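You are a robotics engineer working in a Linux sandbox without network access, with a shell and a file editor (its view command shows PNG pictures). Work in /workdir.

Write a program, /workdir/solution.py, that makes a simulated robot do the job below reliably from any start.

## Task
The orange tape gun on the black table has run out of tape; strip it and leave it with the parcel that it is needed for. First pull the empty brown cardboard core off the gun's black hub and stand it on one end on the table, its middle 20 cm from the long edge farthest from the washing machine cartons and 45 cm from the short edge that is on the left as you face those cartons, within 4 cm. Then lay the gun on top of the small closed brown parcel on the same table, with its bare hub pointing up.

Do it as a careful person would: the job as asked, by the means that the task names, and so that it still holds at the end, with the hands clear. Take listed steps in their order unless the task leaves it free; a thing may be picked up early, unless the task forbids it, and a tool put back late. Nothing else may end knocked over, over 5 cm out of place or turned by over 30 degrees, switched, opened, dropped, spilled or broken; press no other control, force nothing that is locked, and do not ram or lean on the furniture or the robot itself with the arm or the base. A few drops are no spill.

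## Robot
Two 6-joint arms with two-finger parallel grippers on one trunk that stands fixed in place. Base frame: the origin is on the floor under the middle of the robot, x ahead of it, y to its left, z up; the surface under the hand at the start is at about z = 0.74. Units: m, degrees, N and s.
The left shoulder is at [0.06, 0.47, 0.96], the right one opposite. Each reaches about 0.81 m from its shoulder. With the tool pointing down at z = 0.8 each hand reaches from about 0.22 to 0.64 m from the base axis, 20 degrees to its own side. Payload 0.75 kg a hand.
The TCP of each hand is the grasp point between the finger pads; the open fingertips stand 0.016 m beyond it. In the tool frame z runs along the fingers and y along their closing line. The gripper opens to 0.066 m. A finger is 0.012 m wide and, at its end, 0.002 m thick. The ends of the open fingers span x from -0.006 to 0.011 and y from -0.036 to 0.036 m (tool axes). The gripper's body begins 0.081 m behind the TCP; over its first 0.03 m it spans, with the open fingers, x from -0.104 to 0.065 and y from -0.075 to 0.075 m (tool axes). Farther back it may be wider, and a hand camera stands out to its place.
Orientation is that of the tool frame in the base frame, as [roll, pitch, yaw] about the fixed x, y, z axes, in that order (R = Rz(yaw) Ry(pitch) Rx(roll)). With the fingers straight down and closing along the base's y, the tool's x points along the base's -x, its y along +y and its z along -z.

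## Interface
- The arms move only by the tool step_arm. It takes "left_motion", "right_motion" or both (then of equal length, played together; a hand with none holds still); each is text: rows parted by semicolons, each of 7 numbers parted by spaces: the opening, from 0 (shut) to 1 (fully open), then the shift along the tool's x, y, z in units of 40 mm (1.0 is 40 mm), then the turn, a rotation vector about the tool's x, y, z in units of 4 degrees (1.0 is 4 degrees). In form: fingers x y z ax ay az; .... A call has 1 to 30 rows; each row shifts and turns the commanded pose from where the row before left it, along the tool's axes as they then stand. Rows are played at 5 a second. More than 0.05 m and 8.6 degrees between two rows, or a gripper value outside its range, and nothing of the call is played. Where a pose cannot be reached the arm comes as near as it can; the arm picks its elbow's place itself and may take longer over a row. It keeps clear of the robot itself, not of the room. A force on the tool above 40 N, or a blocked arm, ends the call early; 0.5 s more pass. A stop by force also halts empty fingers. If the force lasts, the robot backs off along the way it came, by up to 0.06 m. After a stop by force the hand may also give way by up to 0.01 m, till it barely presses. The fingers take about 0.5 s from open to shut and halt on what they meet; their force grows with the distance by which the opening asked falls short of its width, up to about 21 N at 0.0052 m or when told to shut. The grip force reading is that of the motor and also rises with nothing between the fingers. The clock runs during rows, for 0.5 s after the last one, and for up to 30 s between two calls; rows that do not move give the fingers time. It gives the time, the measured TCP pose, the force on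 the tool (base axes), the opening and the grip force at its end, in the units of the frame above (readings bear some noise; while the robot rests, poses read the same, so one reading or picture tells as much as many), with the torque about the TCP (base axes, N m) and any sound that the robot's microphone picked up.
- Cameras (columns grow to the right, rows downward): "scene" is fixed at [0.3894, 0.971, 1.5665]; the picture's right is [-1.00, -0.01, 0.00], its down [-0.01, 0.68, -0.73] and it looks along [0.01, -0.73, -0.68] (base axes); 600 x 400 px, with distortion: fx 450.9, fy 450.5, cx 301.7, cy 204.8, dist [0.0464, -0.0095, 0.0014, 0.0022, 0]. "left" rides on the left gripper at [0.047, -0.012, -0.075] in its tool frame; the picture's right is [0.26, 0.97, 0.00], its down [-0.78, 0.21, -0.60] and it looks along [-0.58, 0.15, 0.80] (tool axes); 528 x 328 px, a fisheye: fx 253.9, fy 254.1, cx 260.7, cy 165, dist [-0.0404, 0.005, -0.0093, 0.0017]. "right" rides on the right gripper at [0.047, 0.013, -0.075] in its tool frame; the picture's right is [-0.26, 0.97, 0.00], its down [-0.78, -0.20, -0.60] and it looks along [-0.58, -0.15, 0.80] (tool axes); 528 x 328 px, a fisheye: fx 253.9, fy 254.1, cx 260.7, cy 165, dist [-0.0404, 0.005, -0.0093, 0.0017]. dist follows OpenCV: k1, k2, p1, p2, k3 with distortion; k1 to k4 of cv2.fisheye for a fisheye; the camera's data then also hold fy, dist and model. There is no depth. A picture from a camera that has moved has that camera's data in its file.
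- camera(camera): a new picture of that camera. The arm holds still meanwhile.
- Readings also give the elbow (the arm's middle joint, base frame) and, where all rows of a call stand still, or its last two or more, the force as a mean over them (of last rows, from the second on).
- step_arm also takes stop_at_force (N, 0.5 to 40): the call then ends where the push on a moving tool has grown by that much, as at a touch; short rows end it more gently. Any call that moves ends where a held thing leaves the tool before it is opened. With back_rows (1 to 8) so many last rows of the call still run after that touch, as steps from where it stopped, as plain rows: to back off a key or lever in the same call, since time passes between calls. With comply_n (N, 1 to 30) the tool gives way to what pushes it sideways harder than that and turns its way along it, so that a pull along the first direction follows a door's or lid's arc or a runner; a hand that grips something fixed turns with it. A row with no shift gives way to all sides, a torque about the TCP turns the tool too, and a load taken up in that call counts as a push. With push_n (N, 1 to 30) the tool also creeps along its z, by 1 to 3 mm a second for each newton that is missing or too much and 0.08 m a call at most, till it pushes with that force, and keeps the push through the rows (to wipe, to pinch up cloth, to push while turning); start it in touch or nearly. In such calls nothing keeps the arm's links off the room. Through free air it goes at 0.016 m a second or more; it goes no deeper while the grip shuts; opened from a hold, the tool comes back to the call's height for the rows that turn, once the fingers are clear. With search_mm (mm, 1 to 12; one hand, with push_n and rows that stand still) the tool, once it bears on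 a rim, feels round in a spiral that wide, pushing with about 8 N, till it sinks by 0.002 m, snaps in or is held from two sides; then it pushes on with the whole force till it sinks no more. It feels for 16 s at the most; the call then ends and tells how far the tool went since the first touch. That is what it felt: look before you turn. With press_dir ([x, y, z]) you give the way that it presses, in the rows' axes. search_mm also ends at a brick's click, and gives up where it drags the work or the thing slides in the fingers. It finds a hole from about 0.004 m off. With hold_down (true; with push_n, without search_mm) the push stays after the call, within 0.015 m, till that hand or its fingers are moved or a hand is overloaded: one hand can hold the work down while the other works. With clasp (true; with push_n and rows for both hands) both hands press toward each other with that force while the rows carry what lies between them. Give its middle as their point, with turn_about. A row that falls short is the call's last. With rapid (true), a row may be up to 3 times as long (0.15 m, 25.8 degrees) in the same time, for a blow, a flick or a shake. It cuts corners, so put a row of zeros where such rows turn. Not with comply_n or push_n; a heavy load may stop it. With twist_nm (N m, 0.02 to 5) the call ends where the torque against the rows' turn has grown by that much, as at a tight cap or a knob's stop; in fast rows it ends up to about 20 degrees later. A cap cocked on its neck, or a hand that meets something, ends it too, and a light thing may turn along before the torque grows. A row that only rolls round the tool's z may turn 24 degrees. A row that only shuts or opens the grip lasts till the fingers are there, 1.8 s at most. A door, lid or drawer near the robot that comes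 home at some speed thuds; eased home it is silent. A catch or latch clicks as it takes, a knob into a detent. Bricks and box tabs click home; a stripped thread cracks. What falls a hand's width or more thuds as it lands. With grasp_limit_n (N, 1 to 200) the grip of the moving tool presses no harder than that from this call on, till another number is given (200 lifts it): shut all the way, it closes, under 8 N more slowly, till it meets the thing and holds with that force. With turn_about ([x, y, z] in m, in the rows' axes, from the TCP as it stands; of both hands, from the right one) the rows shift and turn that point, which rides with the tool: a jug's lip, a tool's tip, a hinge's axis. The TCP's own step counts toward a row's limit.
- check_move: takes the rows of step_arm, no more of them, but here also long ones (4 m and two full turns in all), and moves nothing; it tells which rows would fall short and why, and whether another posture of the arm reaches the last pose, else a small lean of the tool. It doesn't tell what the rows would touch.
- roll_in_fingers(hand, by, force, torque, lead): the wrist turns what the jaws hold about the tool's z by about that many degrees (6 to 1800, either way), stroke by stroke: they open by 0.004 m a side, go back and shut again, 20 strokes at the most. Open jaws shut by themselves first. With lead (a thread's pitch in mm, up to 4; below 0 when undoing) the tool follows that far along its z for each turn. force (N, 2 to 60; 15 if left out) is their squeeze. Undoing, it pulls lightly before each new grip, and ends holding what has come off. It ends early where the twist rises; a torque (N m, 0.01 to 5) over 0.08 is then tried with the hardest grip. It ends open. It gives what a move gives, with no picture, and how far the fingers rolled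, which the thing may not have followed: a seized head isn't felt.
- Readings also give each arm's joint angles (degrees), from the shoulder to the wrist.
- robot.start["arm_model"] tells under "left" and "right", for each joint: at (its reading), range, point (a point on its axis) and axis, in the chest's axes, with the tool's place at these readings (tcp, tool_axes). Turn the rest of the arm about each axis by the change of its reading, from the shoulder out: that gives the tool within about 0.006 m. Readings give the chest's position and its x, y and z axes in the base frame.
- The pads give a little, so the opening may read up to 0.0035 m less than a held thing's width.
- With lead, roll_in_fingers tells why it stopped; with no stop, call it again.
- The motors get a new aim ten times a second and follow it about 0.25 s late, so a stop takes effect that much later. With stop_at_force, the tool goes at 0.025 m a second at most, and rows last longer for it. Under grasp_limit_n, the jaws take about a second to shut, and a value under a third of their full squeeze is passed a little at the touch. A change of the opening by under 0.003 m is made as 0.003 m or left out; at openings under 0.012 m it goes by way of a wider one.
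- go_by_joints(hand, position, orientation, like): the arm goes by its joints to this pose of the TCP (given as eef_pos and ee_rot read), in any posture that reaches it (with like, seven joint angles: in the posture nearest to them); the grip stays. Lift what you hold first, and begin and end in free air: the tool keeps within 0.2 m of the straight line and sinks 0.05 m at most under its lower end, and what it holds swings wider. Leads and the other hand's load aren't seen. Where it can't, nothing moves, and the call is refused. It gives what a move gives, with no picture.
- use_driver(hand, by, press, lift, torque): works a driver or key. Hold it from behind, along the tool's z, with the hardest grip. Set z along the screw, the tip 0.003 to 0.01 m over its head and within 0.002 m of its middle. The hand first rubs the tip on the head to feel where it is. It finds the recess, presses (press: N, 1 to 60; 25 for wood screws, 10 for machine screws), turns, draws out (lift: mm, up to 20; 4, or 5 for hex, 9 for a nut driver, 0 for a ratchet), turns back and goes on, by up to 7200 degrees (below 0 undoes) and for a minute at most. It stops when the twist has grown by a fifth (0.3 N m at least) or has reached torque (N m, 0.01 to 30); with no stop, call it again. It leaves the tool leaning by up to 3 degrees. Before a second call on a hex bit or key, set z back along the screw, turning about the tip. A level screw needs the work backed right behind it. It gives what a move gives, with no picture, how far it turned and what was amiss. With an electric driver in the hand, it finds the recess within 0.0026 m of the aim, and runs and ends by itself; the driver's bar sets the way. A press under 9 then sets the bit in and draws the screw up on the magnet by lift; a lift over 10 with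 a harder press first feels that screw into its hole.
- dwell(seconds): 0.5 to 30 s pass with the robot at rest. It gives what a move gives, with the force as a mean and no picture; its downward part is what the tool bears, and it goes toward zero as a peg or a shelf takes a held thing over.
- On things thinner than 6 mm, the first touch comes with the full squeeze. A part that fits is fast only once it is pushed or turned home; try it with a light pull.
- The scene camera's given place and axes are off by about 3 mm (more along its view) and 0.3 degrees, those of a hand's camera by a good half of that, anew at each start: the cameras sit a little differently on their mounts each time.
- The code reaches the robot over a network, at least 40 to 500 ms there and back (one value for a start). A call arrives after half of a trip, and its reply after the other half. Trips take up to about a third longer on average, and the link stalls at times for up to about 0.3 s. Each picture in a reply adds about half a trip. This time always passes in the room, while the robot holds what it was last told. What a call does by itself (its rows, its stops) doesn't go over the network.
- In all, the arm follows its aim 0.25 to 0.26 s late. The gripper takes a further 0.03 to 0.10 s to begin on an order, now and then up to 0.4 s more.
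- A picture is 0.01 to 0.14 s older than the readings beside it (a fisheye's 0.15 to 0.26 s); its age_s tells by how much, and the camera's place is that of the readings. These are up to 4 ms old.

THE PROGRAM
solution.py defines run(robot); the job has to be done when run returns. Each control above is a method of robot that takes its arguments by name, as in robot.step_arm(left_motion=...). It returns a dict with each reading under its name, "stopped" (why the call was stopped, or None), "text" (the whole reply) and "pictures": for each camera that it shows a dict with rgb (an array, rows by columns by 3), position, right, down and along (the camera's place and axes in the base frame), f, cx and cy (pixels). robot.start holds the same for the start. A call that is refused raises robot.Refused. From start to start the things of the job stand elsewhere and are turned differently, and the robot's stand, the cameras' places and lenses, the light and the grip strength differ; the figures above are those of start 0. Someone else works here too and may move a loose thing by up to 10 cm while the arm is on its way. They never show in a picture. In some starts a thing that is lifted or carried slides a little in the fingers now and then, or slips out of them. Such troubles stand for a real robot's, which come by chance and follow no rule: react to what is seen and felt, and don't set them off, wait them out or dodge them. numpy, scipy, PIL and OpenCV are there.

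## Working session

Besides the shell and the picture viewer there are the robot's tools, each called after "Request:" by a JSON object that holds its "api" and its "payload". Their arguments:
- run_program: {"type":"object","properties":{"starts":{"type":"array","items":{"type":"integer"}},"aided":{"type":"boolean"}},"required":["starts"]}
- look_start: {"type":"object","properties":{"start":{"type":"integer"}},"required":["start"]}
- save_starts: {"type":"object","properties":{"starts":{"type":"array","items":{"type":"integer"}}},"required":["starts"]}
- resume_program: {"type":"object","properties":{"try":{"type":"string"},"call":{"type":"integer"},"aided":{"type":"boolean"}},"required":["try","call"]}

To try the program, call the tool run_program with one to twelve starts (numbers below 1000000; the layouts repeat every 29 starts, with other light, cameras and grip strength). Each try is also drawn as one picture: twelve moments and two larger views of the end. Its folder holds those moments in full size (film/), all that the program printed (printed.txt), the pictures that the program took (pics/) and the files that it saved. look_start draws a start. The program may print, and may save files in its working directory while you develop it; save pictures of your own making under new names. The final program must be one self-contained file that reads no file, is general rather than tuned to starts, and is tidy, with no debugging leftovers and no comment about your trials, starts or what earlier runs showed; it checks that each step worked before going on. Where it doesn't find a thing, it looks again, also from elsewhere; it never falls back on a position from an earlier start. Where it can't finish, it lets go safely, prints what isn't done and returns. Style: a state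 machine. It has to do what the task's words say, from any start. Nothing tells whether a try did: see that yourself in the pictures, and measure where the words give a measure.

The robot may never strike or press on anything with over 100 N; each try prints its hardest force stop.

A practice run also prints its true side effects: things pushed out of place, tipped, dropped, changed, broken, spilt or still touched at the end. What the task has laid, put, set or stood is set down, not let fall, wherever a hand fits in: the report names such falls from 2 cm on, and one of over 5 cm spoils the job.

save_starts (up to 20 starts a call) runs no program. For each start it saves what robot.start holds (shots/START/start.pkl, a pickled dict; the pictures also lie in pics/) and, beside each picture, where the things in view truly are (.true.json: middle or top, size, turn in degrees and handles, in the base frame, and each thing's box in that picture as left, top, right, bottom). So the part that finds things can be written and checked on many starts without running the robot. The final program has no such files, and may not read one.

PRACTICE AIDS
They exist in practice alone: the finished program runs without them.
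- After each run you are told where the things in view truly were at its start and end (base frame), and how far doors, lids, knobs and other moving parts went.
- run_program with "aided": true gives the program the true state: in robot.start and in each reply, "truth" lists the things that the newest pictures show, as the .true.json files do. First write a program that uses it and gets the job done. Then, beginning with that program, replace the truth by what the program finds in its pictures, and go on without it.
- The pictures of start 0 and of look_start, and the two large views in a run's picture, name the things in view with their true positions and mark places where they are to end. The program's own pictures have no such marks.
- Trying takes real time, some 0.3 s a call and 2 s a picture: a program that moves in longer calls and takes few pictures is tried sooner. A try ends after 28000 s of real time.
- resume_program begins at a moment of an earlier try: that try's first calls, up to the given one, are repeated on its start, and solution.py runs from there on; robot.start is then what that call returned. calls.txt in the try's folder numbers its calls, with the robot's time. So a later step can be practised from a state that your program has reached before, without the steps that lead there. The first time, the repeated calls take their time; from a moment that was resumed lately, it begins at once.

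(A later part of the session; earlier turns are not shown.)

View /workdir/dev/ends_037.png

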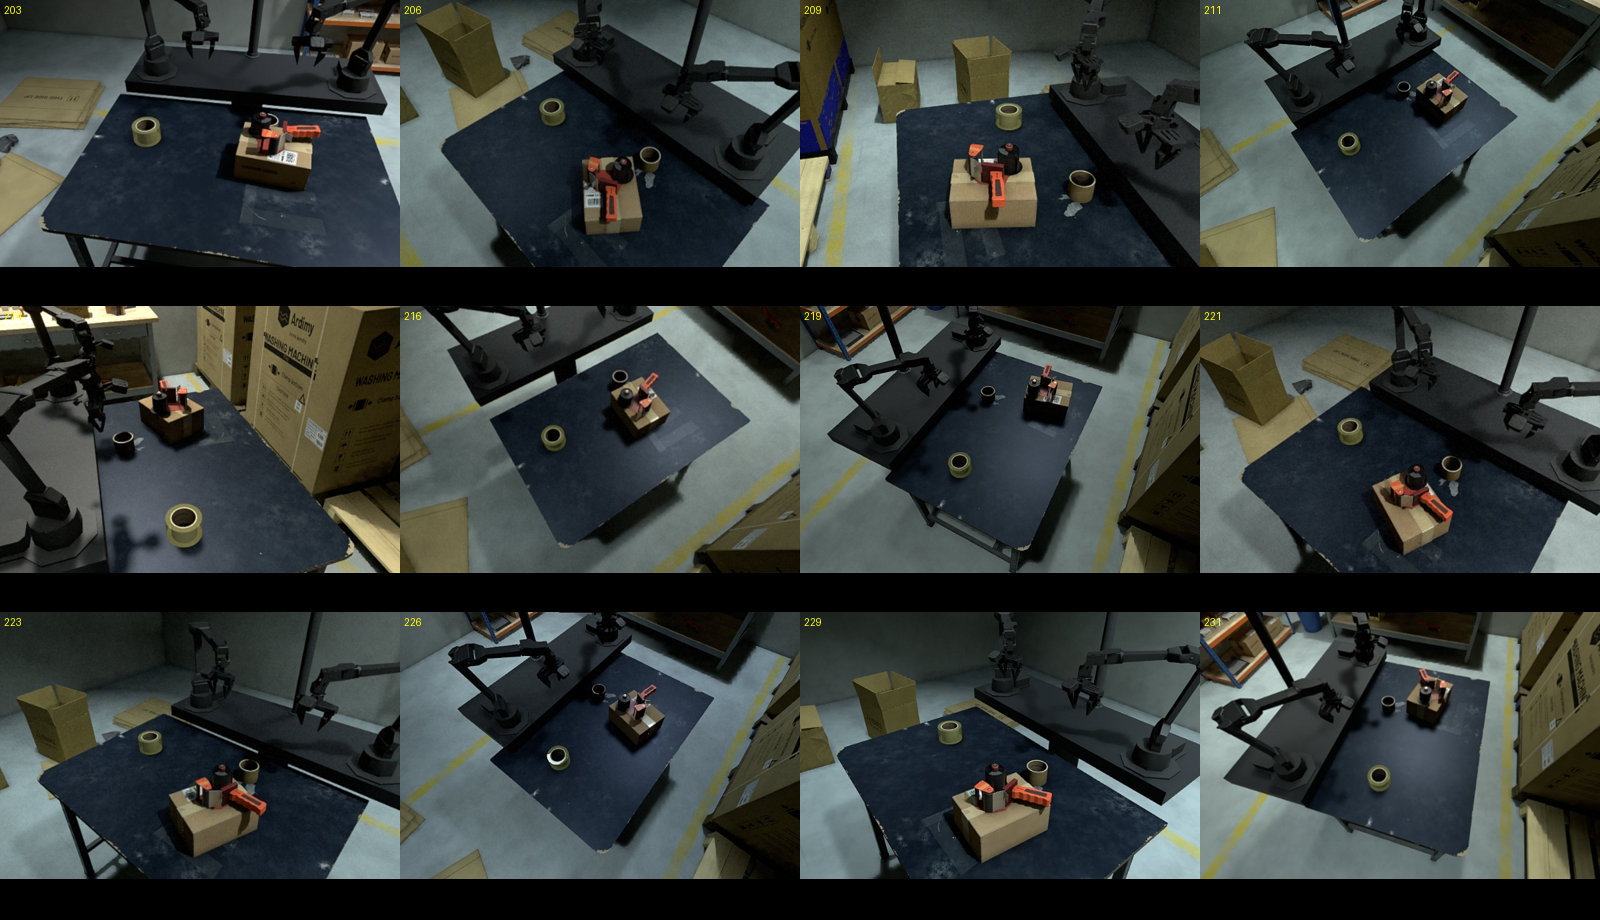

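Request:
{"api": "run_program", "payload": {"starts": [233,234,236,237,239,241,242,244,246], "aided": false}}

```text
start 233: the program ran to its end; ended at 204 s after 97 calls; force stops 0; side effects: none; picture: runs/038_start233/film.png
truly, at the start (base frame, m): empty tape core middle [0.397, -0.127, 0.783], turned 60.0 degrees; packing table top [0.505, 0.0, 0.74], turned -90.0 degrees; orange tape gun middle [0.487, -0.166, 0.782], turned -90.0 degrees; parcel middle [0.647, 0.106, 0.8], turned -58.0 degrees; orange gun brake knob middle [0.397, -0.128, 0.823], turned to 0.0 degrees (shut 0.0, open 180.0); orange gun hub middle [0.397, -0.129, 0.777], turned to -0.0 degrees (shut 0.0, open 360.0); orange gun wiper middle [0.396, -0.246, 0.782], turned to 0.0 degrees (shut -20.0, open 50.0); orange gun roller middle [0.461, -0.226, 0.782], turned to -0.0 degrees (shut 0.0, open 360.0); orange gun tape guide middle [0.488, -0.208, 0.786], turned to -0.2 degrees (shut 0.0, open 38.0); clear tape roll middle [0.418, -0.362, 0.776], turned -165.0 degrees
truly, at the end (base frame, m): empty tape core middle [0.298, 0.147, 0.776], turned 39.0 degrees; packing table top [0.505, 0.0, 0.74], turned -90.0 degrees; orange tape gun middle [0.663, 0.134, 0.902], turned -23.0 degrees; parcel middle [0.647, 0.106, 0.8], turned -58.0 degrees; clear tape roll middle [0.418, -0.362, 0.776], turned -165.0 degrees; second clear tape length middle [0.379, -0.404, 0.776], turned to -0.0 degrees (shut 0.0, open 140.0); fourth clear tape length middle [0.418, -0.419, 0.776], turned to 0.0 degrees (shut 0.0, open 140.0); orange gun hub spring middle [0.572, 0.095, 0.898], slid to -0.0 (shut 0.0, open 0.004); orange gun brake knob middle [0.593, 0.066, 0.942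], turned to 0.0 degrees (shut 0.0, open 180.0); orange gun hub middle [0.593, 0.066, 0.897], turned to -1.0 degrees (shut 0.0, open 360.0)
truly, parts that move: orange gun brake knob turns from 0 (shut) to 180 (open) degrees: 0 at the start, 0 to 0 on the way, 0 at the end; orange gun hub turns from 0 (shut) to 360 (open) degrees: -0 at the start, -1 to 1.6 on the way, -1 at the end; orange gun wiper turns from -20 (shut) to 50 (open) degrees: 0 at the start, 0 to 0 on the way, -0 at the end; orange gun roller turns from 0 (shut) to 360 (open) degrees: -0 at the start, -0.2 to -0 on the way, -0.2 at the end; orange gun tape guide turns from 0 (shut) to 38 (open) degrees: -0.2 at the start, -0.2 to -0.2 on the way, -0.2 at the end; second clear tape length turns from 0 (shut) to 140 (open) degrees: -0 at the start, -0 to -0 on the way, -0 at the end; fourth clear tape length turns from 0 (shut) to 140 (open) degrees: 0 at the start, 0 to 0 on the way, 0 at the end; orange gun hub spring slides from 0 (shut) to 4 (open) mm: 1.6 at the start, -0 to 3.6 on the way, -0 at the end
Done: the core stands on its place and the gun lies on the parcel.

start 234: the program ran to its end; ended at 305 s after 133 calls; force stops 0; side effects: none; picture: runs/038_start234/film.png
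truly, at the start (base frame, m): empty tape core middle [0.397, -0.127, 0.783], turned 60.0 degrees; packing table top [0.505, 0.0, 0.74], turned -90.0 degrees; orange tape gun middle [0.487, -0.166, 0.782], turned -90.0 degrees; parcel middle [0.658, 0.184, 0.8], turned -53.0 degrees; orange gun brake knob middle [0.397, -0.128, 0.823], turned to 0.0 degrees (shut 0.0, open 180.0); orange gun hub middle [0.397, -0.129, 0.777], turned to -0.0 degrees (shut 0.0, open 360.0); orange gun hub spring middle [0.414, -0.099, 0.778], slid to 0.0015 (shut 0.0, open 0.004); orange gun wiper middle [0.396, -0.246, 0.782], turned to 0.0 degrees (shut -20.0, open 50.0); orange gun roller middle [0.461, -0.226, 0.782], turned to -0.0 degrees (shut 0.0, open 360.0); orange gun tape guide middle [0.488, -0.208, 0.786], turned to -0.2 degrees (shut 0.0, open 38.0); clear tape roll middle [0.418, -0.362, 0.776], turned -165.0 degrees
truly, at the end (base frame, m): empty tape core middle [0.298, 0.151, 0.776], turned 40.0 degrees; packing table top [0.505, 0.0, 0.74], turned -90.0 degrees; orange tape gun middle [0.66, 0.207, 0.902], turned -15.0 degrees; parcel middle [0.658, 0.184, 0.8], turned -53.0 degrees; clear tape roll middle [0.418, -0.362, 0.776], turned -165.0 degrees; orange gun hub spring middle [0.574, 0.154, 0.898], slid to -0.0 (shut 0.0, open 0.004); orange gun brake knob middle [0.6, 0.13, 0.942], turned to 0.0 degrees (shut 0.0, open 180.0); orange gun hub middle [0.601, 0.129, 0.897], turned to 2.5 degrees (shut 0.0, open 360.0)
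truly, parts that move: orange gun brake knob turns from 0 (shut) to 180 (open) degrees: 0 at the start, 0 to 0 on the way, 0 at the end; orange gun hub turns from 0 (shut) to 360 (open) degrees: -0 at the start, -5.6 to 3.7 on the way, 2.5 at the end; orange gun hub spring slides from 0 (shut) to 4 (open) mm: 1.5 at the start, -0 to 3 on the way, -0 at the end; orange gun wiper turns from -20 (shut) to 50 (open) degrees: 0 at the start, 0 to 0 on the way, -0 at the end; orange gun roller turns from 0 (shut) to 360 (open) degrees: -0 at the start, -0.2 to -0 on the way, -0.2 at the end; orange gun tape guide turns from 0 (shut) to 38 (open) degrees: -0.2 at the start, -0.2 to -0.2 on the way, -0.2 at the end
Setback in ease_core: stopped in row 3 (left hand): the held thing left the tool; the commanded pose is now the measured one
Done: the core stands on its place and the gun lies on the parcel.

start 236: the program ran to its end; ended at 215 s after 97 calls; force stops 0; side effects: none; picture: runs/038_start236/film.png
truly, at the start (base frame, m): empty tape core middle [0.447, -0.077, 0.783], turned 60.0 degrees; packing table top [0.555, 0.05, 0.74], turned -90.0 degrees; orange tape gun middle [0.537, -0.116, 0.782], turned -90.0 degrees; parcel middle [0.636, 0.241, 0.8], turned 136.0 degrees; orange gun brake knob middle [0.447, -0.078, 0.823], turned to 0.0 degrees (shut 0.0, open 180.0); orange gun hub middle [0.447, -0.079, 0.777], turned to -0.0 degrees (shut 0.0, open 360.0); orange gun wiper middle [0.446, -0.196, 0.782], turned to 0.0 degrees (shut -20.0, open 50.0); orange gun roller middle [0.511, -0.176, 0.782], turned to -0.0 degrees (shut 0.0, open 360.0); orange gun tape guide middle [0.538, -0.158, 0.786], turned to -0.2 degrees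 (shut 0.0, open 38.0); clear tape roll middle [0.468, -0.312, 0.776], turned -165.0 degrees; seventh clear tape length middle [0.52, -0.337, 0.776], turned to 0.0 degrees (shut 0.0, open 140.0); fifth clear tape length middle [0.489, -0.365, 0.776], turned to -0.0 degrees (shut 0.0, open 140.0)
truly, at the end (base frame, m): empty tape core middle [0.343, 0.201, 0.776], turned 39.0 degrees; packing table top [0.555, 0.05, 0.74], turned -90.0 degrees; orange tape gun middle [0.654, 0.251, 0.902], turned -13.0 degrees; parcel middle [0.636, 0.241, 0.8], turned 136.0 degrees; clear tape roll middle [0.468, -0.312, 0.776], turned -165.0 degrees; orange gun hub spring middle [0.571, 0.195, 0.898], slid to -0.0 (shut 0.0, open 0.004); orange gun brake knob middle [0.597, 0.171, 0.942], turned to 0.0 degrees (shut 0.0, open 180.0); orange gun hub middle [0.597, 0.171, 0.897], turned to -0.3 degrees (shut 0.0, open 360.0); fifth clear tape length middle [0.489, -0.365, 0.776], turned to -0.0 degrees (shut 0.0, open 140.0); seventh clear tape length middle [0.52, -0.337, 0.776], turned to 0.0 degrees (shut 0.0, open 140.0)
truly, parts that move: orange gun brake knob turns from 0 (shut) to 180 (open) degrees: 0 at the start, 0 to 0 on the way, 0 at the end; orange gun hub turns from 0 (shut) to 360 (open) degrees: -0 at the start, -5.1 to 0.3 on the way, -0.3 at the end; orange gun wiper turns from -20 (shut) to 50 (open) degrees: 0 at the start, 0 to 0 on the way, -0 at the end; orange gun roller turns from 0 (shut) to 360 (open) degrees: -0 at the start, -0.1 to -0 on the way, -0.1 at the end; orange gun tape guide turns from 0 (shut) to 38 (open) degrees: -0.2 at the start, -0.2 to -0.2 on the way, -0.2 at the end; seventh clear tape length turns from 0 (shut) to 140 (open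) degrees: 0 at the start, 0 to 0 on the way, 0 at the end; fifth clear tape length turns from 0 (shut) to 140 (open) degrees: -0 at the start, -0 to -0 on the way, -0 at the end; orange gun hub spring slides from 0 (shut) to 4 (open) mm: 1.6 at the start, -0 to 3.9 on the way, -0 at the end
Done: the core stands on its place and the gun lies on the parcel.

start 237: the program ran to its end; ended at 196 s after 96 calls; force stops 0; side effects: none; picture: runs/038_start237/film.png
truly, at the start (base frame, m): empty tape core middle [0.447, -0.077, 0.783], turned 60.0 degrees; packing table top [0.555, 0.05, 0.74], turned -90.0 degrees; orange tape gun middle [0.537, -0.116, 0.782], turned -90.0 degrees; parcel middle [0.726, 0.201, 0.8], turned -16.0 degrees; orange gun brake knob middle [0.447, -0.078, 0.823], turned to 0.0 degrees (shut 0.0, open 180.0); orange gun hub middle [0.447, -0.079, 0.777], turned to -0.0 degrees (shut 0.0, open 360.0); orange gun wiper middle [0.446, -0.196, 0.782], turned to 0.0 degrees (shut -20.0, open 50.0); orange gun roller middle [0.511, -0.176, 0.782], turned to -0.0 degrees (shut 0.0, open 360.0); orange gun tape guide middle [0.538, -0.158, 0.786], turned to -0.2 degrees (shut 0.0, open 38.0); clear tape roll middle [0.468, -0.312, 0.776], turned -165.0 degrees
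truly, at the end (base frame, m): empty tape core middle [0.347, 0.192, 0.776], turned 119.0 degrees; packing table top [0.555, 0.05, 0.74], turned -90.0 degrees; orange tape gun middle [0.714, 0.234, 0.902], turned -12.0 degrees; parcel middle [0.726, 0.201, 0.8], turned -16.0 degrees; clear tape roll middle [0.468, -0.312, 0.776], turned -165.0 degrees; orange gun hub spring middle [0.633, 0.18, 0.898], slid to -0.0 (shut 0.0, open 0.004); orange gun brake knob middle [0.658, 0.155, 0.942], turned to 0.0 degrees (shut 0.0, open 180.0)
truly, parts that move: orange gun brake knob turns from 0 (shut) to 180 (open) degrees: 0 at the start, 0 to 0 on the way, 0 at the end; orange gun hub turns from 0 (shut) to 360 (open) degrees: -0 at the start, -2.8 to 0.3 on the way, -2.8 at the end; orange gun wiper turns from -20 (shut) to 50 (open) degrees: 0 at the start, 0 to 0 on the way, 0 at the end; orange gun roller turns from 0 (shut) to 360 (open) degrees: -0 at the start, -0.1 to -0 on the way, -0.1 at the end; orange gun tape guide turns from 0 (shut) to 38 (open) degrees: -0.2 at the start, -0.2 to -0.2 on the way, -0.2 at the end; orange gun hub spring slides from 0 (shut) to 4 (open) mm: 1.6 at the start, -0 to 3.3 on the way, -0 at the end
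Done: the core stands on its place and the gun lies on the parcel.

start 239: the program ran to its end; ended at 284 s after 129 calls; force stops 0; side effects: none; picture: runs/038_start239/film.png
truly, at the start (base frame, m): empty tape core middle [0.447, -0.177, 0.783], turned 60.0 degrees; packing table top [0.555, -0.05, 0.74], turned -90.0 degrees; orange tape gun middle [0.537, -0.216, 0.782], turned -90.0 degrees; parcel middle [0.665, 0.056, 0.8], turned -48.0 degrees; orange gun brake knob middle [0.447, -0.178, 0.823], turned to 0.0 degrees (shut 0.0, open 180.0); orange gun hub middle [0.447, -0.179, 0.777], turned to -0.0 degrees (shut 0.0, open 360.0); orange gun wiper middle [0.446, -0.296, 0.782], turned to 0.0 degrees (shut -20.0, open 50.0); orange gun roller middle [0.511, -0.276, 0.782], turned to -0.0 degrees (shut 0.0, open 360.0); orange gun tape guide middle [0.538, -0.258, 0.786], turned to -0.2 degrees (shut 0.0, open 38.0); clear tape roll middle [0.468, -0.412, 0.776], turned -165.0 degrees
truly, at the end (base frame, m): empty tape core middle [0.347, 0.09, 0.776], turned 27.0 degrees; packing table top [0.555, -0.05, 0.74], turned -90.0 degrees; orange tape gun middle [0.663, 0.097, 0.902], turned -20.0 degrees; parcel middle [0.665, 0.056, 0.8], turned -48.0 degrees; clear tape roll middle [0.468, -0.412, 0.776], turned -165.0 degrees; orange gun hub spring middle [0.573, 0.053, 0.898], slid to -0.0 (shut 0.0, open 0.004); orange gun brake knob middle [0.597, 0.026, 0.942], turned to 0.0 degrees (shut 0.0, open 180.0); orange gun hub middle [0.597, 0.026, 0.897], turned to 1.7 degrees (shut 0.0, open 360.0)
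truly, parts that move: orange gun brake knob turns from 0 (shut) to 180 (open) degrees: 0 at the start, 0 to 0 on the way, 0 at the end; orange gun hub turns from 0 (shut) to 360 (open) degrees: -0 at the start, -0 to 2.3 on the way, 1.7 at the end; orange gun wiper turns from -20 (shut) to 50 (open) degrees: 0 at the start, 0 to 0 on the way, -0 at the end; orange gun roller turns from 0 (shut) to 360 (open) degrees: -0 at the start, -0.2 to -0 on the way, -0.2 at the end; orange gun tape guide turns from 0 (shut) to 38 (open) degrees: -0.2 at the start, -0.2 to -0.2 on the way, -0.2 at the end; first clear tape length turns from 0 (shut) to 140 (open) degrees: -0 at the start, -0 to -0 on the way, -0 at the end; orange gun hub spring slides from 0 (shut) to 4 (open) mm: -0 at the start, -0 to -0 on the way, -0 at the end
Setback in ease_core: stopped in row 2 (left hand): the held thing left the tool; the commanded pose is now the measured one
Done: the core stands on its place and the gun lies on the parcel.

start 241: the program ran to its end; ended at 201 s after 97 calls; force stops 0; side effects: none; picture: runs/038_start241/film.png
truly, at the start (base frame, m): empty tape core middle [0.447, -0.127, 0.783], turned 60.0 degrees; packing table top [0.555, 0.0, 0.74], turned -90.0 degrees; orange tape gun middle [0.537, -0.166, 0.782], turned -90.0 degrees; parcel middle [0.576, 0.221, 0.8], turned 110.0 degrees; orange gun brake knob middle [0.447, -0.128, 0.823], turned to 0.0 degrees (shut 0.0, open 180.0); orange gun hub middle [0.447, -0.129, 0.777], turned to -0.0 degrees (shut 0.0, open 360.0); orange gun wiper middle [0.446, -0.246, 0.782], turned to 0.0 degrees (shut -20.0, open 50.0); orange gun roller middle [0.511, -0.226, 0.782], turned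 to -0.0 degrees (shut 0.0, open 360.0); orange gun tape guide middle [0.538, -0.208, 0.786], turned to -0.2 degrees (shut 0.0, open 38.0); clear tape roll middle [0.468, -0.362, 0.776], turned -165.0 degrees
truly, at the end (base frame, m): empty tape core middle [0.353, 0.149, 0.776], turned 96.0 degrees; packing table top [0.555, 0.0, 0.74], turned -90.0 degrees; orange tape gun middle [0.592, 0.239, 0.902], turned -16.0 degrees; parcel middle [0.576, 0.221, 0.8], turned 110.0 degrees; orange gun hub spring middle [0.506, 0.19, 0.898], slid to -0.0 (shut 0.0, open 0.004); orange gun brake knob middle [0.53, 0.164, 0.942], turned to 0.0 degrees (shut 0.0, open 180.0); orange gun hub middle [0.53, 0.163, 0.897], turned to -2.4 degrees (shut 0.0, open 360.0); clear tape roll middle [0.468, -0.362, 0.776], turned -165.0 degrees; orange gun tape guide middle [0.632, 0.229, 0.905], turned to -0.2 degrees (shut 0.0, open 38.0); orange gun roller middle [0.642, 0.198, 0.902], turned to -0.1 degrees (shut 0.0, open 360.0); orange gun wiper middle [0.643, 0.129, 0.902], turned to -0.0 degrees (shut -20.0, open 50.0)
truly, parts that move: orange gun brake knob turns from 0 (shut) to 180 (open) degrees: 0 at the start, 0 to 0 on the way, 0 at the end; orange gun hub turns from 0 (shut) to 360 (open) degrees: -0 at the start, -4 to -0 on the way, -2.4 at the end; orange gun wiper turns from -20 (shut) to 50 (open) degrees: 0 at the start, 0 to 0 on the way, -0 at the end; orange gun roller turns from 0 (shut) to 360 (open) degrees: -0 at the start, -0.1 to -0 on the way, -0.1 at the end; orange gun tape guide turns from 0 (shut) to 38 (open) degrees: -0.2 at the start, -0.2 to -0.2 on the way, -0.2 at the end; orange gun hub spring slides from 0 (shut) to 4 (open) mm: 1.6 at the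 start, -0 to 3.9 on the way, -0 at the end
Done: the core stands on its place and the gun lies on the parcel.

start 242: the program ran to its end; ended at 250 s after 125 calls; force stops 1, the hardest at 40 N; side effects: none; picture: runs/038_start242/film.png
truly, at the start (base frame, m): empty tape core middle [0.447, -0.077, 0.783], turned 60.0 degrees; packing table top [0.555, 0.05, 0.74], turned -90.0 degrees; orange tape gun middle [0.537, -0.116, 0.782], turned -90.0 degrees; parcel middle [0.713, 0.143, 0.8], turned 107.0 degrees; orange gun brake knob middle [0.447, -0.078, 0.823], turned to 0.0 degrees (shut 0.0, open 180.0); orange gun hub middle [0.447, -0.079, 0.777], turned to -0.0 degrees (shut 0.0, open 360.0); orange gun wiper middle [0.446, -0.196, 0.782], turned to 0.0 degrees (shut -20.0, open 50.0); orange gun roller middle [0.511, -0.176, 0.782], turned to -0.0 degrees (shut 0.0, open 360.0); orange gun tape guide middle [0.538, -0.158, 0.786], turned to -0.2 degrees (shut 0.0, open 38.0); clear tape roll middle [0.468, -0.312, 0.776], turned -165.0 degrees
truly, at the end (base frame, m): empty tape core middle [0.344, 0.195, 0.776], turned 111.0 degrees; packing table top [0.555, 0.05, 0.74], turned -90.0 degrees; orange tape gun middle [0.701, 0.184, 0.902], turned -17.0 degrees; parcel middle [0.713, 0.143, 0.8], turned 107.0 degrees; clear tape roll middle [0.468, -0.312, 0.776], turned -165.0 degrees; orange gun hub spring middle [0.616, 0.135, 0.898], slid to -0.0 (shut 0.0, open 0.004); orange gun brake knob middle [0.639, 0.108, 0.942], turned to 0.0 degrees (shut 0.0, open 180.0)
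truly, parts that move: orange gun brake knob turns from 0 (shut) to 180 (open) degrees: 0 at the start, 0 to 0 on the way, 0 at the end; orange gun hub turns from 0 (shut) to 360 (open) degrees: -0 at the start, -3.1 to -0 on the way, -2.5 at the end; orange gun wiper turns from -20 (shut) to 50 (open) degrees: 0 at the start, 0 to 0 on the way, -0 at the end; orange gun roller turns from 0 (shut) to 360 (open) degrees: -0 at the start, -0.1 to -0 on the way, -0.1 at the end; orange gun tape guide turns from 0 (shut) to 38 (open) degrees: -0.2 at the start, -0.2 to -0.2 on the way, -0.2 at the end; orange gun hub spring slides from 0 (shut) to 4 (open) mm: 1.6 at the start, -0 to 1.9 on the way, -0 at the end
Setback in stand_core: stopped in row 2 (left hand): the force on the tool passed its limit at 40 N (the readings are from after the stop); the commanded pose is now the measured one
Done: the core stands on its place and the gun lies on the parcel.

start 244: the program ran to its end; ended at 214 s after 96 calls; force stops 0; side effects: none; picture: runs/038_start244/film.png
truly, at the start (base frame, m): empty tape core middle [0.447, -0.177, 0.783], turned 60.0 degrees; packing table top [0.555, -0.05, 0.74], turned -90.0 degrees; orange tape gun middle [0.537, -0.216, 0.782], turned -90.0 degrees; parcel middle [0.673, 0.12, 0.8], turned -56.0 degrees; orange gun brake knob middle [0.447, -0.178, 0.823], turned to 0.0 degrees (shut 0.0, open 180.0); orange gun hub middle [0.447, -0.179, 0.777], turned to -0.0 degrees (shut 0.0, open 360.0); orange gun wiper middle [0.446, -0.296, 0.782], turned to 0.0 degrees (shut -20.0, open 50.0); orange gun roller middle [0.511, -0.276, 0.782], turned to -0.0 degrees (shut 0.0, open 360.0); orange gun tape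 guide middle [0.538, -0.258, 0.786], turned to -0.2 degrees (shut 0.0, open 38.0); clear tape roll middle [0.468, -0.412, 0.776], turned -165.0 degrees
truly, at the end (base frame, m): empty tape core middle [0.34, 0.101, 0.776], turned 22.0 degrees; packing table top [0.555, -0.05, 0.74], turned -90.0 degrees; orange tape gun middle [0.668, 0.136, 0.902], turned -3.0 degrees; parcel middle [0.673, 0.12, 0.8], turned -56.0 degrees; clear tape roll middle [0.468, -0.412, 0.776], turned -165.0 degrees; orange gun hub spring middle [0.596, 0.068, 0.898], slid to -0.0 (shut 0.0, open 0.004); orange gun brake knob middle [0.625, 0.048, 0.942], turned to 0.0 degrees (shut 0.0, open 180.0)
truly, parts that move: orange gun brake knob turns from 0 (shut) to 180 (open) degrees: 0 at the start, 0 to 0 on the way, 0 at the end; orange gun hub turns from 0 (shut) to 360 (open) degrees: -0 at the start, -1.3 to 0.6 on the way, -1.3 at the end; orange gun wiper turns from -20 (shut) to 50 (open) degrees: 0 at the start, 0 to 0 on the way, 0 at the end; orange gun roller turns from 0 (shut) to 360 (open) degrees: -0 at the start, -0.1 to -0 on the way, -0.1 at the end; orange gun tape guide turns from 0 (shut) to 38 (open) degrees: -0.2 at the start, -0.2 to -0.2 on the way, -0.2 at the end; first clear tape length turns from 0 (shut) to 140 (open) degrees: -0 at the start, -0 to -0 on the way, -0 at the end; orange gun hub spring slides from 0 (shut) to 4 (open) mm: -0 at the start, -0 to -0 on the way, -0 at the end
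Done: the core stands on its place and the gun lies on the parcel.

start 246: the program ran to its end; ended at 201 s after 93 calls; force stops 0; side effects: none; picture: runs/038_start246/film.png
truly, at the start (base frame, m): empty tape core middle [0.447, -0.077, 0.783], turned 60.0 degrees; packing table top [0.555, 0.05, 0.74], turned -90.0 degrees; orange tape gun middle [0.537, -0.116, 0.782], turned -90.0 degrees; parcel middle [0.699, 0.148, 0.8], turned -24.0 degrees; orange gun brake knob middle [0.447, -0.078, 0.823], turned to 0.0 degrees (shut 0.0, open 180.0); orange gun wiper middle [0.446, -0.196, 0.782], turned to 0.0 degrees (shut -20.0, open 50.0); orange gun hub middle [0.447, -0.079, 0.777], turned to -0.0 degrees (shut 0.0, open 360.0); orange gun roller middle [0.511, -0.176, 0.782], turned to -0.0 degrees (shut 0.0, open 360.0); orange gun tape guide middle [0.538, -0.158, 0.786], turned to -0.2 degrees (shut 0.0, open 38.0); clear tape roll middle [0.468, -0.312, 0.776], turned -165.0 degrees; eighth clear tape length middle [0.525, -0.316, 0.776], turned to 0.0 degrees (shut 0.0, open 140.0)
truly, at the end (base frame, m): empty tape core middle [0.351, 0.194, 0.776], turned 98.0 degrees; packing table top [0.555, 0.05, 0.74], turned -90.0 degrees; orange tape gun middle [0.689, 0.192, 0.902], turned -14.0 degrees; parcel middle [0.699, 0.148, 0.8], turned -24.0 degrees; clear tape roll middle [0.468, -0.312, 0.776], turned -165.0 degrees; eighth clear tape length middle [0.525, -0.316, 0.776], turned to 0.0 degrees (shut 0.0, open 140.0); orange gun hub spring middle [0.605, 0.139, 0.898], slid to -0.0 (shut 0.0, open 0.004); orange gun brake knob middle [0.631, 0.114, 0.942], turned to 0.0 degrees (shut 0.0, open 180.0);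 orange gun hub middle [0.631, 0.113, 0.897], turned to -0.2 degrees (shut 0.0, open 360.0)
truly, parts that move: orange gun brake knob turns from 0 (shut) to 180 (open) degrees: 0 at the start, 0 to 0 on the way, 0 at the end; orange gun wiper turns from -20 (shut) to 50 (open) degrees: 0 at the start, 0 to 0 on the way, -0 at the end; orange gun hub turns from 0 (shut) to 360 (open) degrees: -0 at the start, -0.2 to 3.2 on the way, -0.2 at the end; orange gun roller turns from 0 (shut) to 360 (open) degrees: -0 at the start, -0.1 to -0 on the way, -0.1 at the end; orange gun tape guide turns from 0 (shut) to 38 (open) degrees: -0.2 at the start, -0.2 to -0.2 on the way, -0.2 at the end; eighth clear tape length turns from 0 (shut) to 140 (open) degrees: 0 at the start, 0 to 0 on the way, 0 at the end; orange gun hub spring slides from 0 (shut) to 4 (open) mm: 1.6 at the start, -0 to 1.8 on the way, -0 at the end
Done: the core stands on its place and the gun lies on the parcel.
```

Request:
{"api": "run_program", "payload": {"starts": [247,249,251,253,254,256,257,259], "aided": false}}

```text
start 247: the program ran to its end; ended at 194 s after 92 calls; force stops 0; side effects: none; picture: runs/039_start247/film.png
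truly, at the start (base frame, m): empty tape core middle [0.397, -0.127, 0.783], turned 60.0 degrees; packing table top [0.505, 0.0, 0.74], turned -90.0 degrees; orange tape gun middle [0.487, -0.166, 0.782], turned -90.0 degrees; parcel middle [0.611, 0.264, 0.8], turned 70.0 degrees; orange gun brake knob middle [0.397, -0.128, 0.823], turned to 0.0 degrees (shut 0.0, open 180.0); orange gun hub middle [0.397, -0.129, 0.777], turned to -0.0 degrees (shut 0.0, open 360.0); orange gun wiper middle [0.396, -0.246, 0.782], turned to 0.0 degrees (shut -20.0, open 50.0); orange gun roller middle [0.461, -0.226, 0.782], turned to -0.0 degrees (shut 0.0, open 360.0); orange gun tape guide middle [0.488, -0.208, 0.786], turned to -0.2 degrees (shut 0.0, open 38.0); clear tape roll middle [0.418, -0.362, 0.776], turned -165.0 degrees
truly, at the end (base frame, m): empty tape core middle [0.293, 0.14, 0.776], turned 43.0 degrees; packing table top [0.505, 0.0, 0.74], turned -90.0 degrees; orange tape gun middle [0.619, 0.287, 0.902], turned -9.0 degrees; parcel middle [0.611, 0.264, 0.8], turned 70.0 degrees; orange gun hub spring middle [0.539, 0.226, 0.898], slid to -0.0 (shut 0.0, open 0.004); clear tape roll middle [0.418, -0.362, 0.776], turned -165.0 degrees; orange gun brake knob middle [0.567, 0.204, 0.942], turned to 0.0 degrees (shut 0.0, open 180.0); orange gun hub middle [0.567, 0.204, 0.897], turned to -0.4 degrees (shut 0.0, open 360.0)
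truly, parts that move: orange gun brake knob turns from 0 (shut) to 180 (open) degrees: 0 at the start, 0 to 0 on the way, 0 at the end; orange gun hub turns from 0 (shut) to 360 (open) degrees: -0 at the start, -4.7 to 1 on the way, -0.4 at the end; orange gun wiper turns from -20 (shut) to 50 (open) degrees: 0 at the start, 0 to 0 on the way, -0 at the end; orange gun roller turns from 0 (shut) to 360 (open) degrees: -0 at the start, -0 to 0.1 on the way, -0 at the end; orange gun tape guide turns from 0 (shut) to 38 (open) degrees: -0.2 at the start, -0.2 to -0.2 on the way, -0.2 at the end; orange gun hub spring slides from 0 (shut) to 4 (open) mm: 1.6 at the start, -0 to 3.4 on the way, -0 at the end
Done: the core stands on its place and the gun lies on the parcel.

start 249: the program ran to its end; ended at 227 s after 103 calls; force stops 0; side effects: none; picture: runs/039_start249/film.png
truly, at the start (base frame, m): empty tape core middle [0.447, -0.077, 0.783], turned 60.0 degrees; packing table top [0.555, 0.05, 0.74], turned -90.0 degrees; orange tape gun middle [0.537, -0.116, 0.782], turned -90.0 degrees; parcel middle [0.658, 0.204, 0.8], turned -180.0 degrees; orange gun brake knob middle [0.447, -0.078, 0.823], turned to 0.0 degrees (shut 0.0, open 180.0); orange gun hub middle [0.447, -0.079, 0.777], turned to -0.0 degrees (shut 0.0, open 360.0); orange gun wiper middle [0.446, -0.196, 0.782], turned to 0.0 degrees (shut -20.0, open 50.0); orange gun roller middle [0.511, -0.176, 0.782], turned to -0.0 degrees (shut 0.0, open 360.0); orange gun tape guide middle [0.538, -0.158, 0.786], turned to -0.2 degrees (shut 0.0, open 38.0); clear tape roll middle [0.468, -0.312, 0.776], turned -165.0 degrees; clear tape end middle [0.523,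 -0.294, 0.776], turned to 0.0 degrees (shut 0.0, open 140.0); eighth clear tape length middle [0.525, -0.316, 0.776], turned to 0.0 degrees (shut 0.0, open 140.0)
truly, at the end (base frame, m): empty tape core middle [0.347, 0.201, 0.776], turned 117.0 degrees; packing table top [0.555, 0.05, 0.74], turned -90.0 degrees; orange tape gun middle [0.674, 0.223, 0.902], turned -16.0 degrees; parcel middle [0.658, 0.204, 0.8], turned -180.0 degrees; clear tape roll middle [0.468, -0.312, 0.776], turned -165.0 degrees; orange gun hub spring middle [0.588, 0.172, 0.898], slid to -0.0 (shut 0.0, open 0.004); clear tape end middle [0.523, -0.294, 0.776], turned to 0.0 degrees (shut 0.0, open 140.0); eighth clear tape length middle [0.525, -0.316, 0.776], turned to 0.0 degrees (shut 0.0, open 140.0); orange gun brake knob middle [0.613, 0.147, 0.942], turned to 0.0 degrees (shut 0.0, open 180.0); orange gun hub middle [0.613, 0.146, 0.897], turned to -0.4 degrees (shut 0.0, open 360.0)
truly, parts that move: orange gun brake knob turns from 0 (shut) to 180 (open) degrees: 0 at the start, 0 to 0 on the way, 0 at the end; orange gun hub turns from 0 (shut) to 360 (open) degrees: -0 at the start, -0.5 to 1 on the way, -0.4 at the end; orange gun wiper turns from -20 (shut) to 50 (open) degrees: 0 at the start, 0 to 0 on the way, -0 at the end; orange gun roller turns from 0 (shut) to 360 (open) degrees: -0 at the start, -0.1 to -0 on the way, -0.1 at the end; orange gun tape guide turns from 0 (shut) to 38 (open) degrees: -0.2 at the start, -0.2 to -0.2 on the way, -0.2 at the end; clear tape end turns from 0 (shut) to 140 (open) degrees: 0 at the start, 0 to 0 on the way, 0 at the end; eighth clear tape length turns from 0 (shut) to 140 (open) degrees: 0 at the start, 0 to 0 on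 the way, 0 at the end; orange gun hub spring slides from 0 (shut) to 4 (open) mm: 1.6 at the start, -0 to 1.7 on the way, -0 at the end
Done: the core stands on its place and the gun lies on the parcel.

start 251: the program ran to its end; ended at 245 s after 103 calls; force stops 0; side effects: none; picture: runs/039_start251/film.png
truly, at the start (base frame, m): empty tape core middle [0.497, -0.227, 0.783], turned 60.0 degrees; packing table top [0.605, -0.1, 0.74], turned -90.0 degrees; orange tape gun middle [0.587, -0.266, 0.782], turned -90.0 degrees; parcel middle [0.706, 0.178, 0.8], turned 140.0 degrees; orange gun brake knob middle [0.497, -0.228, 0.823], turned to 0.0 degrees (shut 0.0, open 180.0); orange gun hub middle [0.497, -0.229, 0.777], turned to -0.0 degrees (shut 0.0, open 360.0); orange gun wiper middle [0.496, -0.346, 0.782], turned to 0.0 degrees (shut -20.0, open 50.0); orange gun roller middle [0.561, -0.326, 0.782], turned to -0.0 degrees (shut 0.0, open 360.0)
truly, at the end (base frame, m): empty tape core middle [0.399, 0.044, 0.776], turned 90.0 degrees; packing table top [0.605, -0.1, 0.74], turned -90.0 degrees; orange tape gun middle [0.671, 0.218, 0.902], turned -13.0 degrees; parcel middle [0.706, 0.178, 0.8], turned 140.0 degrees; orange gun hub spring middle [0.585, 0.159, 0.898], slid to -0.0 (shut 0.0, open 0.004); orange gun brake knob middle [0.614, 0.139, 0.942], turned to 0.0 degrees (shut 0.0, open 180.0); orange gun hub middle [0.615, 0.139, 0.897], turned to 7.6 degrees (shut 0.0, open 360.0)
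truly, parts that move: orange gun brake knob turns from 0 (shut) to 180 (open) degrees: 0 at the start, 0 to 0 on the way, 0 at the end; orange gun hub turns from 0 (shut) to 360 (open) degrees: -0 at the start, -0.8 to 10.1 on the way, 7.6 at the end; orange gun wiper turns from -20 (shut) to 50 (open) degrees: 0 at the start, 0 to 0 on the way, 0 at the end; orange gun roller turns from 0 (shut) to 360 (open) degrees: -0 at the start, -0.2 to -0 on the way, -0.2 at the end; orange gun tape guide turns from 0 (shut) to 38 (open) degrees: -0.2 at the start, -0.2 to -0.2 on the way, -0.2 at the end; orange gun hub spring slides from 0 (shut) to 4 (open) mm: 1.6 at the start, -0 to 2.2 on the way, -0 at the end
Done: the core stands on its place and the gun lies on the parcel.

start 253: the program ran to its end; ended at 232 s after 100 calls; force stops 0; side effects: none; picture: runs/039_start253/film.png
truly, at the start (base frame, m): empty tape core middle [0.397, -0.227, 0.783], turned 60.0 degrees; packing table top [0.505, -0.1, 0.74], turned -90.0 degrees; orange tape gun middle [0.487, -0.266, 0.782], turned -90.0 degrees; parcel middle [0.531, 0.194, 0.8], turned -17.0 degrees; orange gun brake knob middle [0.397, -0.228, 0.823], turned to 0.0 degrees (shut 0.0, open 180.0); orange gun hub middle [0.397, -0.229, 0.777], turned to -0.0 degrees (shut 0.0, open 360.0); orange gun wiper middle [0.396, -0.346, 0.782], turned to 0.0 degrees (shut -20.0, open 50.0); orange gun roller middle [0.461, -0.326, 0.782], turned to -0.0 degrees (shut 0.0, open 360.0); orange gun tape guide middle [0.488, -0.308, 0.786], turned to -0.2 degrees (shut 0.0, open 38.0); clear tape roll middle [0.418, -0.462, 0.776], turned -165.0 degrees; clear tape end middle [0.473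, -0.444, 0.776], turned to 0.0 degrees (shut 0.0, open 140.0)
truly, at the end (base frame, m): empty tape core middle [0.298, 0.042, 0.776], turned 109.0 degrees; packing table top [0.505, -0.1, 0.74], turned -90.0 degrees; orange tape gun middle [0.526, 0.206, 0.902], turned -1.0 degrees; parcel middle [0.531, 0.194, 0.8], turned -17.0 degrees; orange gun hub spring middle [0.456, 0.134, 0.898], slid to -0.0 (shut 0.0, open 0.004); orange gun brake knob middle [0.487, 0.117, 0.942], turned to 0.0 degrees (shut 0.0, open 180.0); orange gun hub middle [0.488, 0.116, 0.897], turned to 1.8 degrees (shut 0.0, open 360.0); orange gun tape guide middle [0.568, 0.207, 0.905], turned to -0.2 degrees (shut 0.0, open 38.0); orange gun roller middle [0.586, 0.18, 0.902], turned to -0.1 degrees (shut 0.0, open 360.0); clear tape roll middle [0.418, -0.462, 0.776], turned -165.0 degrees; orange gun wiper middle [0.606, 0.114, 0.902], turned to 0.0 degrees (shut -20.0, open 50.0); clear tape end middle [0.473, -0.444, 0.776], turned to 0.0 degrees (shut 0.0, open 140.0)
truly, parts that move: orange gun brake knob turns from 0 (shut) to 180 (open) degrees: 0 at the start, 0 to 0 on the way, 0 at the end; orange gun hub turns from 0 (shut) to 360 (open) degrees: -0 at the start, -0.8 to 3.9 on the way, 1.8 at the end; orange gun wiper turns from -20 (shut) to 50 (open) degrees: 0 at the start, -0.2 to 0 on the way, 0 at the end; orange gun roller turns from 0 (shut) to 360 (open) degrees: -0 at the start, -0.1 to -0 on the way, -0.1 at the end; orange gun tape guide turns from 0 (shut) to 38 (open) degrees: -0.2 at the start, -0.2 to -0.2 on the way, -0.2 at the end; clear tape end turns from 0 (shut) to 140 (open) degrees: 0 at the start, 0 to 0 on the way, 0 at the end; orange gun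 hub spring slides from 0 (shut) to 4 (open) mm: 1.6 at the start, -0 to 2.3 on the way, -0 at the end
Done: the core stands on its place and the gun lies on the parcel.

start 254: the program ran to its end; ended at 191 s after 92 calls; force stops 0; side effects: none; picture: runs/039_start254/film.png
truly, at the start (base frame, m): empty tape core middle [0.397, -0.227, 0.783], turned 60.0 degrees; packing table top [0.505, -0.1, 0.74], turned -90.0 degrees; orange tape gun middle [0.487, -0.266, 0.782], turned -90.0 degrees; parcel middle [0.601, 0.078, 0.8], turned -54.0 degrees; orange gun brake knob middle [0.397, -0.228, 0.823], turned to 0.0 degrees (shut 0.0, open 180.0); orange gun hub middle [0.397, -0.229, 0.777], turned to -0.0 degrees (shut 0.0, open 360.0); orange gun wiper middle [0.396, -0.346, 0.782], turned to 0.0 degrees (shut -20.0, open 50.0); orange gun roller middle [0.461, -0.326, 0.782], turned to -0.0 degrees (shut 0.0, open 360.0); orange gun tape guide middle [0.488, -0.308, 0.786], turned to -0.2 degrees (shut 0.0, open 38.0)
truly, at the end (base frame, m): empty tape core middle [0.299, 0.041, 0.776], turned 103.0 degrees; packing table top [0.505, -0.1, 0.74], turned -90.0 degrees; orange tape gun middle [0.615, 0.097, 0.902], turned -25.0 degrees; parcel middle [0.601, 0.078, 0.8], turned -54.0 degrees; orange gun hub spring middle [0.521, 0.059, 0.898], slid to -0.0 (shut 0.0, open 0.004); orange gun brake knob middle [0.543, 0.031, 0.942], turned to 0.0 degrees (shut 0.0, open 180.0); orange gun hub middle [0.543, 0.031, 0.897], turned to 2.3 degrees (shut 0.0, open 360.0); clear tape roll middle [0.418, -0.462, 0.776], turned -165.0 degrees; third clear tape length middle [0.397, -0.516, 0.776], turned to 0.0 degrees (shut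 0.0, open 140.0); fourth clear tape length middle [0.418, -0.52, 0.776], turned to 0.0 degrees (shut 0.0, open 140.0); fifth clear tape length middle [0.439, -0.515, 0.776], turned to -0.0 degrees (shut 0.0, open 140.0)
truly, parts that move: orange gun brake knob turns from 0 (shut) to 180 (open) degrees: 0 at the start, 0 to 0 on the way, 0 at the end; orange gun hub turns from 0 (shut) to 360 (open) degrees: -0 at the start, -0 to 3.5 on the way, 2.3 at the end; orange gun wiper turns from -20 (shut) to 50 (open) degrees: 0 at the start, 0 to 0 on the way, 0 at the end; orange gun roller turns from 0 (shut) to 360 (open) degrees: -0 at the start, -0.1 to -0 on the way, -0.1 at the end; orange gun tape guide turns from 0 (shut) to 38 (open) degrees: -0.2 at the start, -0.2 to -0.2 on the way, -0.2 at the end; third clear tape length turns from 0 (shut) to 140 (open) degrees: 0 at the start, 0 to 0 on the way, 0 at the end; fourth clear tape length turns from 0 (shut) to 140 (open) degrees: 0 at the start, 0 to 0 on the way, 0 at the end; fifth clear tape length turns from 0 (shut) to 140 (open) degrees: -0 at the start, -0 to -0 on the way, -0 at the end
Done: the core stands on its place and the gun lies on the parcel.

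start 256: the program ran to its end; ended at 207 s after 102 calls; force stops 0; side effects: none; picture: runs/039_start256/film.png
truly, at the start (base frame, m): empty tape core middle [0.497, -0.077, 0.783], turned 60.0 degrees; packing table top [0.605, 0.05, 0.74], turned -90.0 degrees; orange tape gun middle [0.587, -0.116, 0.782], turned -90.0 degrees; parcel middle [0.737, 0.294, 0.8], turned -166.0 degrees; orange gun brake knob middle [0.497, -0.078, 0.823], turned to 0.0 degrees (shut 0.0, open 180.0); orange gun hub middle [0.497, -0.079, 0.777], turned to -0.0 degrees (shut 0.0, open 360.0); orange gun wiper middle [0.496, -0.196, 0.782], turned to 0.0 degrees (shut -20.0, open 50.0); orange gun roller middle [0.561, -0.176, 0.782], turned to -0.0 degrees (shut 0.0, open 360.0); orange gun tape guide middle [0.588, -0.158, 0.786], turned to -0.2 degrees (shut 0.0, open 38.0); clear tape roll middle [0.518, -0.312, 0.776], turned -165.0 degrees
truly, at the end (base frame, m): empty tape core middle [0.404, 0.2, 0.776], turned 55.0 degrees; packing table top [0.605, 0.05, 0.74], turned -90.0 degrees; orange tape gun middle [0.748, 0.311, 0.902], turned -7.0 degrees; parcel middle [0.737, 0.294, 0.8], turned -166.0 degrees; clear tape roll middle [0.518, -0.312, 0.776], turned -165.0 degrees
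truly, parts that move: orange gun brake knob turns from 0 (shut) to 180 (open) degrees: 0 at the start, 0 to 0 on the way, 0 at the end; orange gun hub turns from 0 (shut) to 360 (open) degrees: -0 at the start, -8.3 to 1.7 on the way, -6.7 at the end; orange gun wiper turns from -20 (shut) to 50 (open) degrees: 0 at the start, -0.1 to 0 on the way, 0 at the end; orange gun roller turns from 0 (shut) to 360 (open) degrees: -0 at the start, -0.1 to -0 on the way, -0.1 at the end; orange gun tape guide turns from 0 (shut) to 38 (open) degrees: -0.2 at the start, -0.2 to -0.2 on the way, -0.2 at the end; orange gun hub spring slides from 0 (shut) to 4 (open) mm: 1.6 at the start, -0 to 4 on the way, -0 at the end
Done: the core stands on its place and the gun lies on the parcel.

start 257: the program ran to its end; ended at 206 s after 99 calls; force stops 0; side effects: none; picture: runs/039_start257/film.png
truly, at the start (base frame, m): empty tape core middle [0.397, -0.127, 0.783], turned 60.0 degrees; packing table top [0.505, 0.0, 0.74], turned -90.0 degrees; orange tape gun middle [0.487, -0.166, 0.782], turned -90.0 degrees; parcel middle [0.685, 0.166, 0.8], turned -12.0 degrees; orange gun brake knob middle [0.397, -0.128, 0.823], turned to 0.0 degrees (shut 0.0, open 180.0); orange gun hub middle [0.397, -0.129, 0.777], turned to -0.0 degrees (shut 0.0, open 360.0); orange gun wiper middle [0.396, -0.246, 0.782], turned to 0.0 degrees (shut -20.0, open 50.0); orange gun roller middle [0.461, -0.226, 0.782], turned to -0.0 degrees (shut 0.0, open 360.0); orange gun tape guide middle [0.488, -0.208, 0.786], turned to -0.2 degrees (shut 0.0, open 38.0); clear tape roll middle [0.418, -0.362, 0.776], turned -165.0 degrees; seventh clear tape length middle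 [0.47, -0.387, 0.776], turned to 0.0 degrees (shut 0.0, open 140.0); fifth clear tape length middle [0.439, -0.415, 0.776], turned to -0.0 degrees (shut 0.0, open 140.0)
truly, at the end (base frame, m): empty tape core middle [0.298, 0.154, 0.776], turned 156.0 degrees; packing table top [0.505, 0.0, 0.74], turned -90.0 degrees; orange tape gun middle [0.693, 0.193, 0.902], turned -16.0 degrees; parcel middle [0.685, 0.166, 0.8], turned -12.0 degrees; clear tape roll middle [0.418, -0.362, 0.776], turned -165.0 degrees; fifth clear tape length middle [0.439, -0.415, 0.776], turned to -0.0 degrees (shut 0.0, open 140.0); seventh clear tape length middle [0.47, -0.387, 0.776], turned to 0.0 degrees (shut 0.0, open 140.0); orange gun hub spring middle [0.609, 0.144, 0.898], slid to -0.0 (shut 0.0, open 0.004); orange gun brake knob middle [0.632, 0.117, 0.942], turned to 0.0 degrees (shut 0.0, open 180.0); orange gun hub middle [0.633, 0.116, 0.897], turned to -3.3 degrees (shut 0.0, open 360.0)
truly, parts that move: orange gun brake knob turns from 0 (shut) to 180 (open) degrees: 0 at the start, 0 to 0 on the way, 0 at the end; orange gun hub turns from 0 (shut) to 360 (open) degrees: -0 at the start, -3.3 to -0 on the way, -3.3 at the end; orange gun wiper turns from -20 (shut) to 50 (open) degrees: 0 at the start, 0 to 0 on the way, -0 at the end; orange gun roller turns from 0 (shut) to 360 (open) degrees: -0 at the start, -0.1 to -0 on the way, -0.1 at the end; orange gun tape guide turns from 0 (shut) to 38 (open) degrees: -0.2 at the start, -0.2 to -0.2 on the way, -0.2 at the end; seventh clear tape length turns from 0 (shut) to 140 (open) degrees: 0 at the start, 0 to 0 on the way, 0 at the end; fifth clear tape length turns from 0 (shut) to 140 (open) degrees: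 -0 at the start, -0 to -0 on the way, -0 at the end; orange gun hub spring slides from 0 (shut) to 4 (open) mm: 1.6 at the start, -0 to 1.9 on the way, -0 at the end
Done: the core stands on its place and the gun lies on the parcel.

start 259: the program ran to its end; ended at 237 s after 98 calls; force stops 0; side effects: none; picture: runs/039_start259/film.png
truly, at the start (base frame, m): empty tape core middle [0.397, -0.227, 0.783], turned 60.0 degrees; packing table top [0.505, -0.1, 0.74], turned -90.0 degrees; orange tape gun middle [0.487, -0.266, 0.782], turned -90.0 degrees; parcel middle [0.58, 0.187, 0.8], turned 151.0 degrees; orange gun brake knob middle [0.397, -0.228, 0.823], turned to 0.0 degrees (shut 0.0, open 180.0); orange gun hub middle [0.397, -0.229, 0.777], turned to -0.0 degrees (shut 0.0, open 360.0); orange gun wiper middle [0.396, -0.346, 0.782], turned to 0.0 degrees (shut -20.0, open 50.0); orange gun roller middle [0.461, -0.326, 0.782], turned to -0.0 degrees (shut 0.0, open 360.0); orange gun tape guide middle [0.488, -0.308, 0.786], turned to -0.2 degrees (shut 0.0, open 38.0); clear tape roll middle [0.418, -0.462, 0.776], turned -165.0 degrees
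truly, at the end (base frame, m): empty tape core middle [0.302, 0.051, 0.776], turned 58.0 degrees; packing table top [0.505, -0.1, 0.74], turned -90.0 degrees; orange tape gun middle [0.582, 0.196, 0.902], turned -21.0 degrees; parcel middle [0.58, 0.187, 0.8], turned 151.0 degrees; orange gun hub spring middle [0.491, 0.153, 0.898], slid to -0.0 (shut 0.0, open 0.004); orange gun brake knob middle [0.514, 0.126, 0.942], turned to 0.0 degrees (shut 0.0, open 180.0); orange gun hub middle [0.515, 0.125, 0.897], turned to 1.4 degrees (shut 0.0, open 360.0); clear tape roll middle [0.418, -0.462, 0.776], turned -165.0 degrees; orange gun tape guide middle [0.622, 0.182, 0.905], turned to -0.2 degrees (shut 0.0, open 38.0); orange gun roller middle [0.629, 0.15, 0.902], turned to -0.1 degrees (shut 0.0, open 360.0); orange gun wiper middle [0.624, 0.081, 0.902], turned to -0.0 degrees (shut -20.0, open 50.0)
truly, parts that move: orange gun brake knob turns from 0 (shut) to 180 (open) degrees: 0 at the start, 0 to 0 on the way, 0 at the end; orange gun hub turns from 0 (shut) to 360 (open) degrees: -0 at the start, -1.4 to 1.4 on the way, 1.4 at the end; orange gun wiper turns from -20 (shut) to 50 (open) degrees: 0 at the start, -0.1 to 0 on the way, -0 at the end; orange gun roller turns from 0 (shut) to 360 (open) degrees: -0 at the start, -0.1 to -0 on the way, -0.1 at the end; orange gun tape guide turns from 0 (shut) to 38 (open) degrees: -0.2 at the start, -0.2 to -0.2 on the way, -0.2 at the end; orange gun hub spring slides from 0 (shut) to 4 (open) mm: 1.6 at the start, -0 to 3.5 on the way, -0 at the end
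Done: the core stands on its place and the gun lies on the parcel.
```

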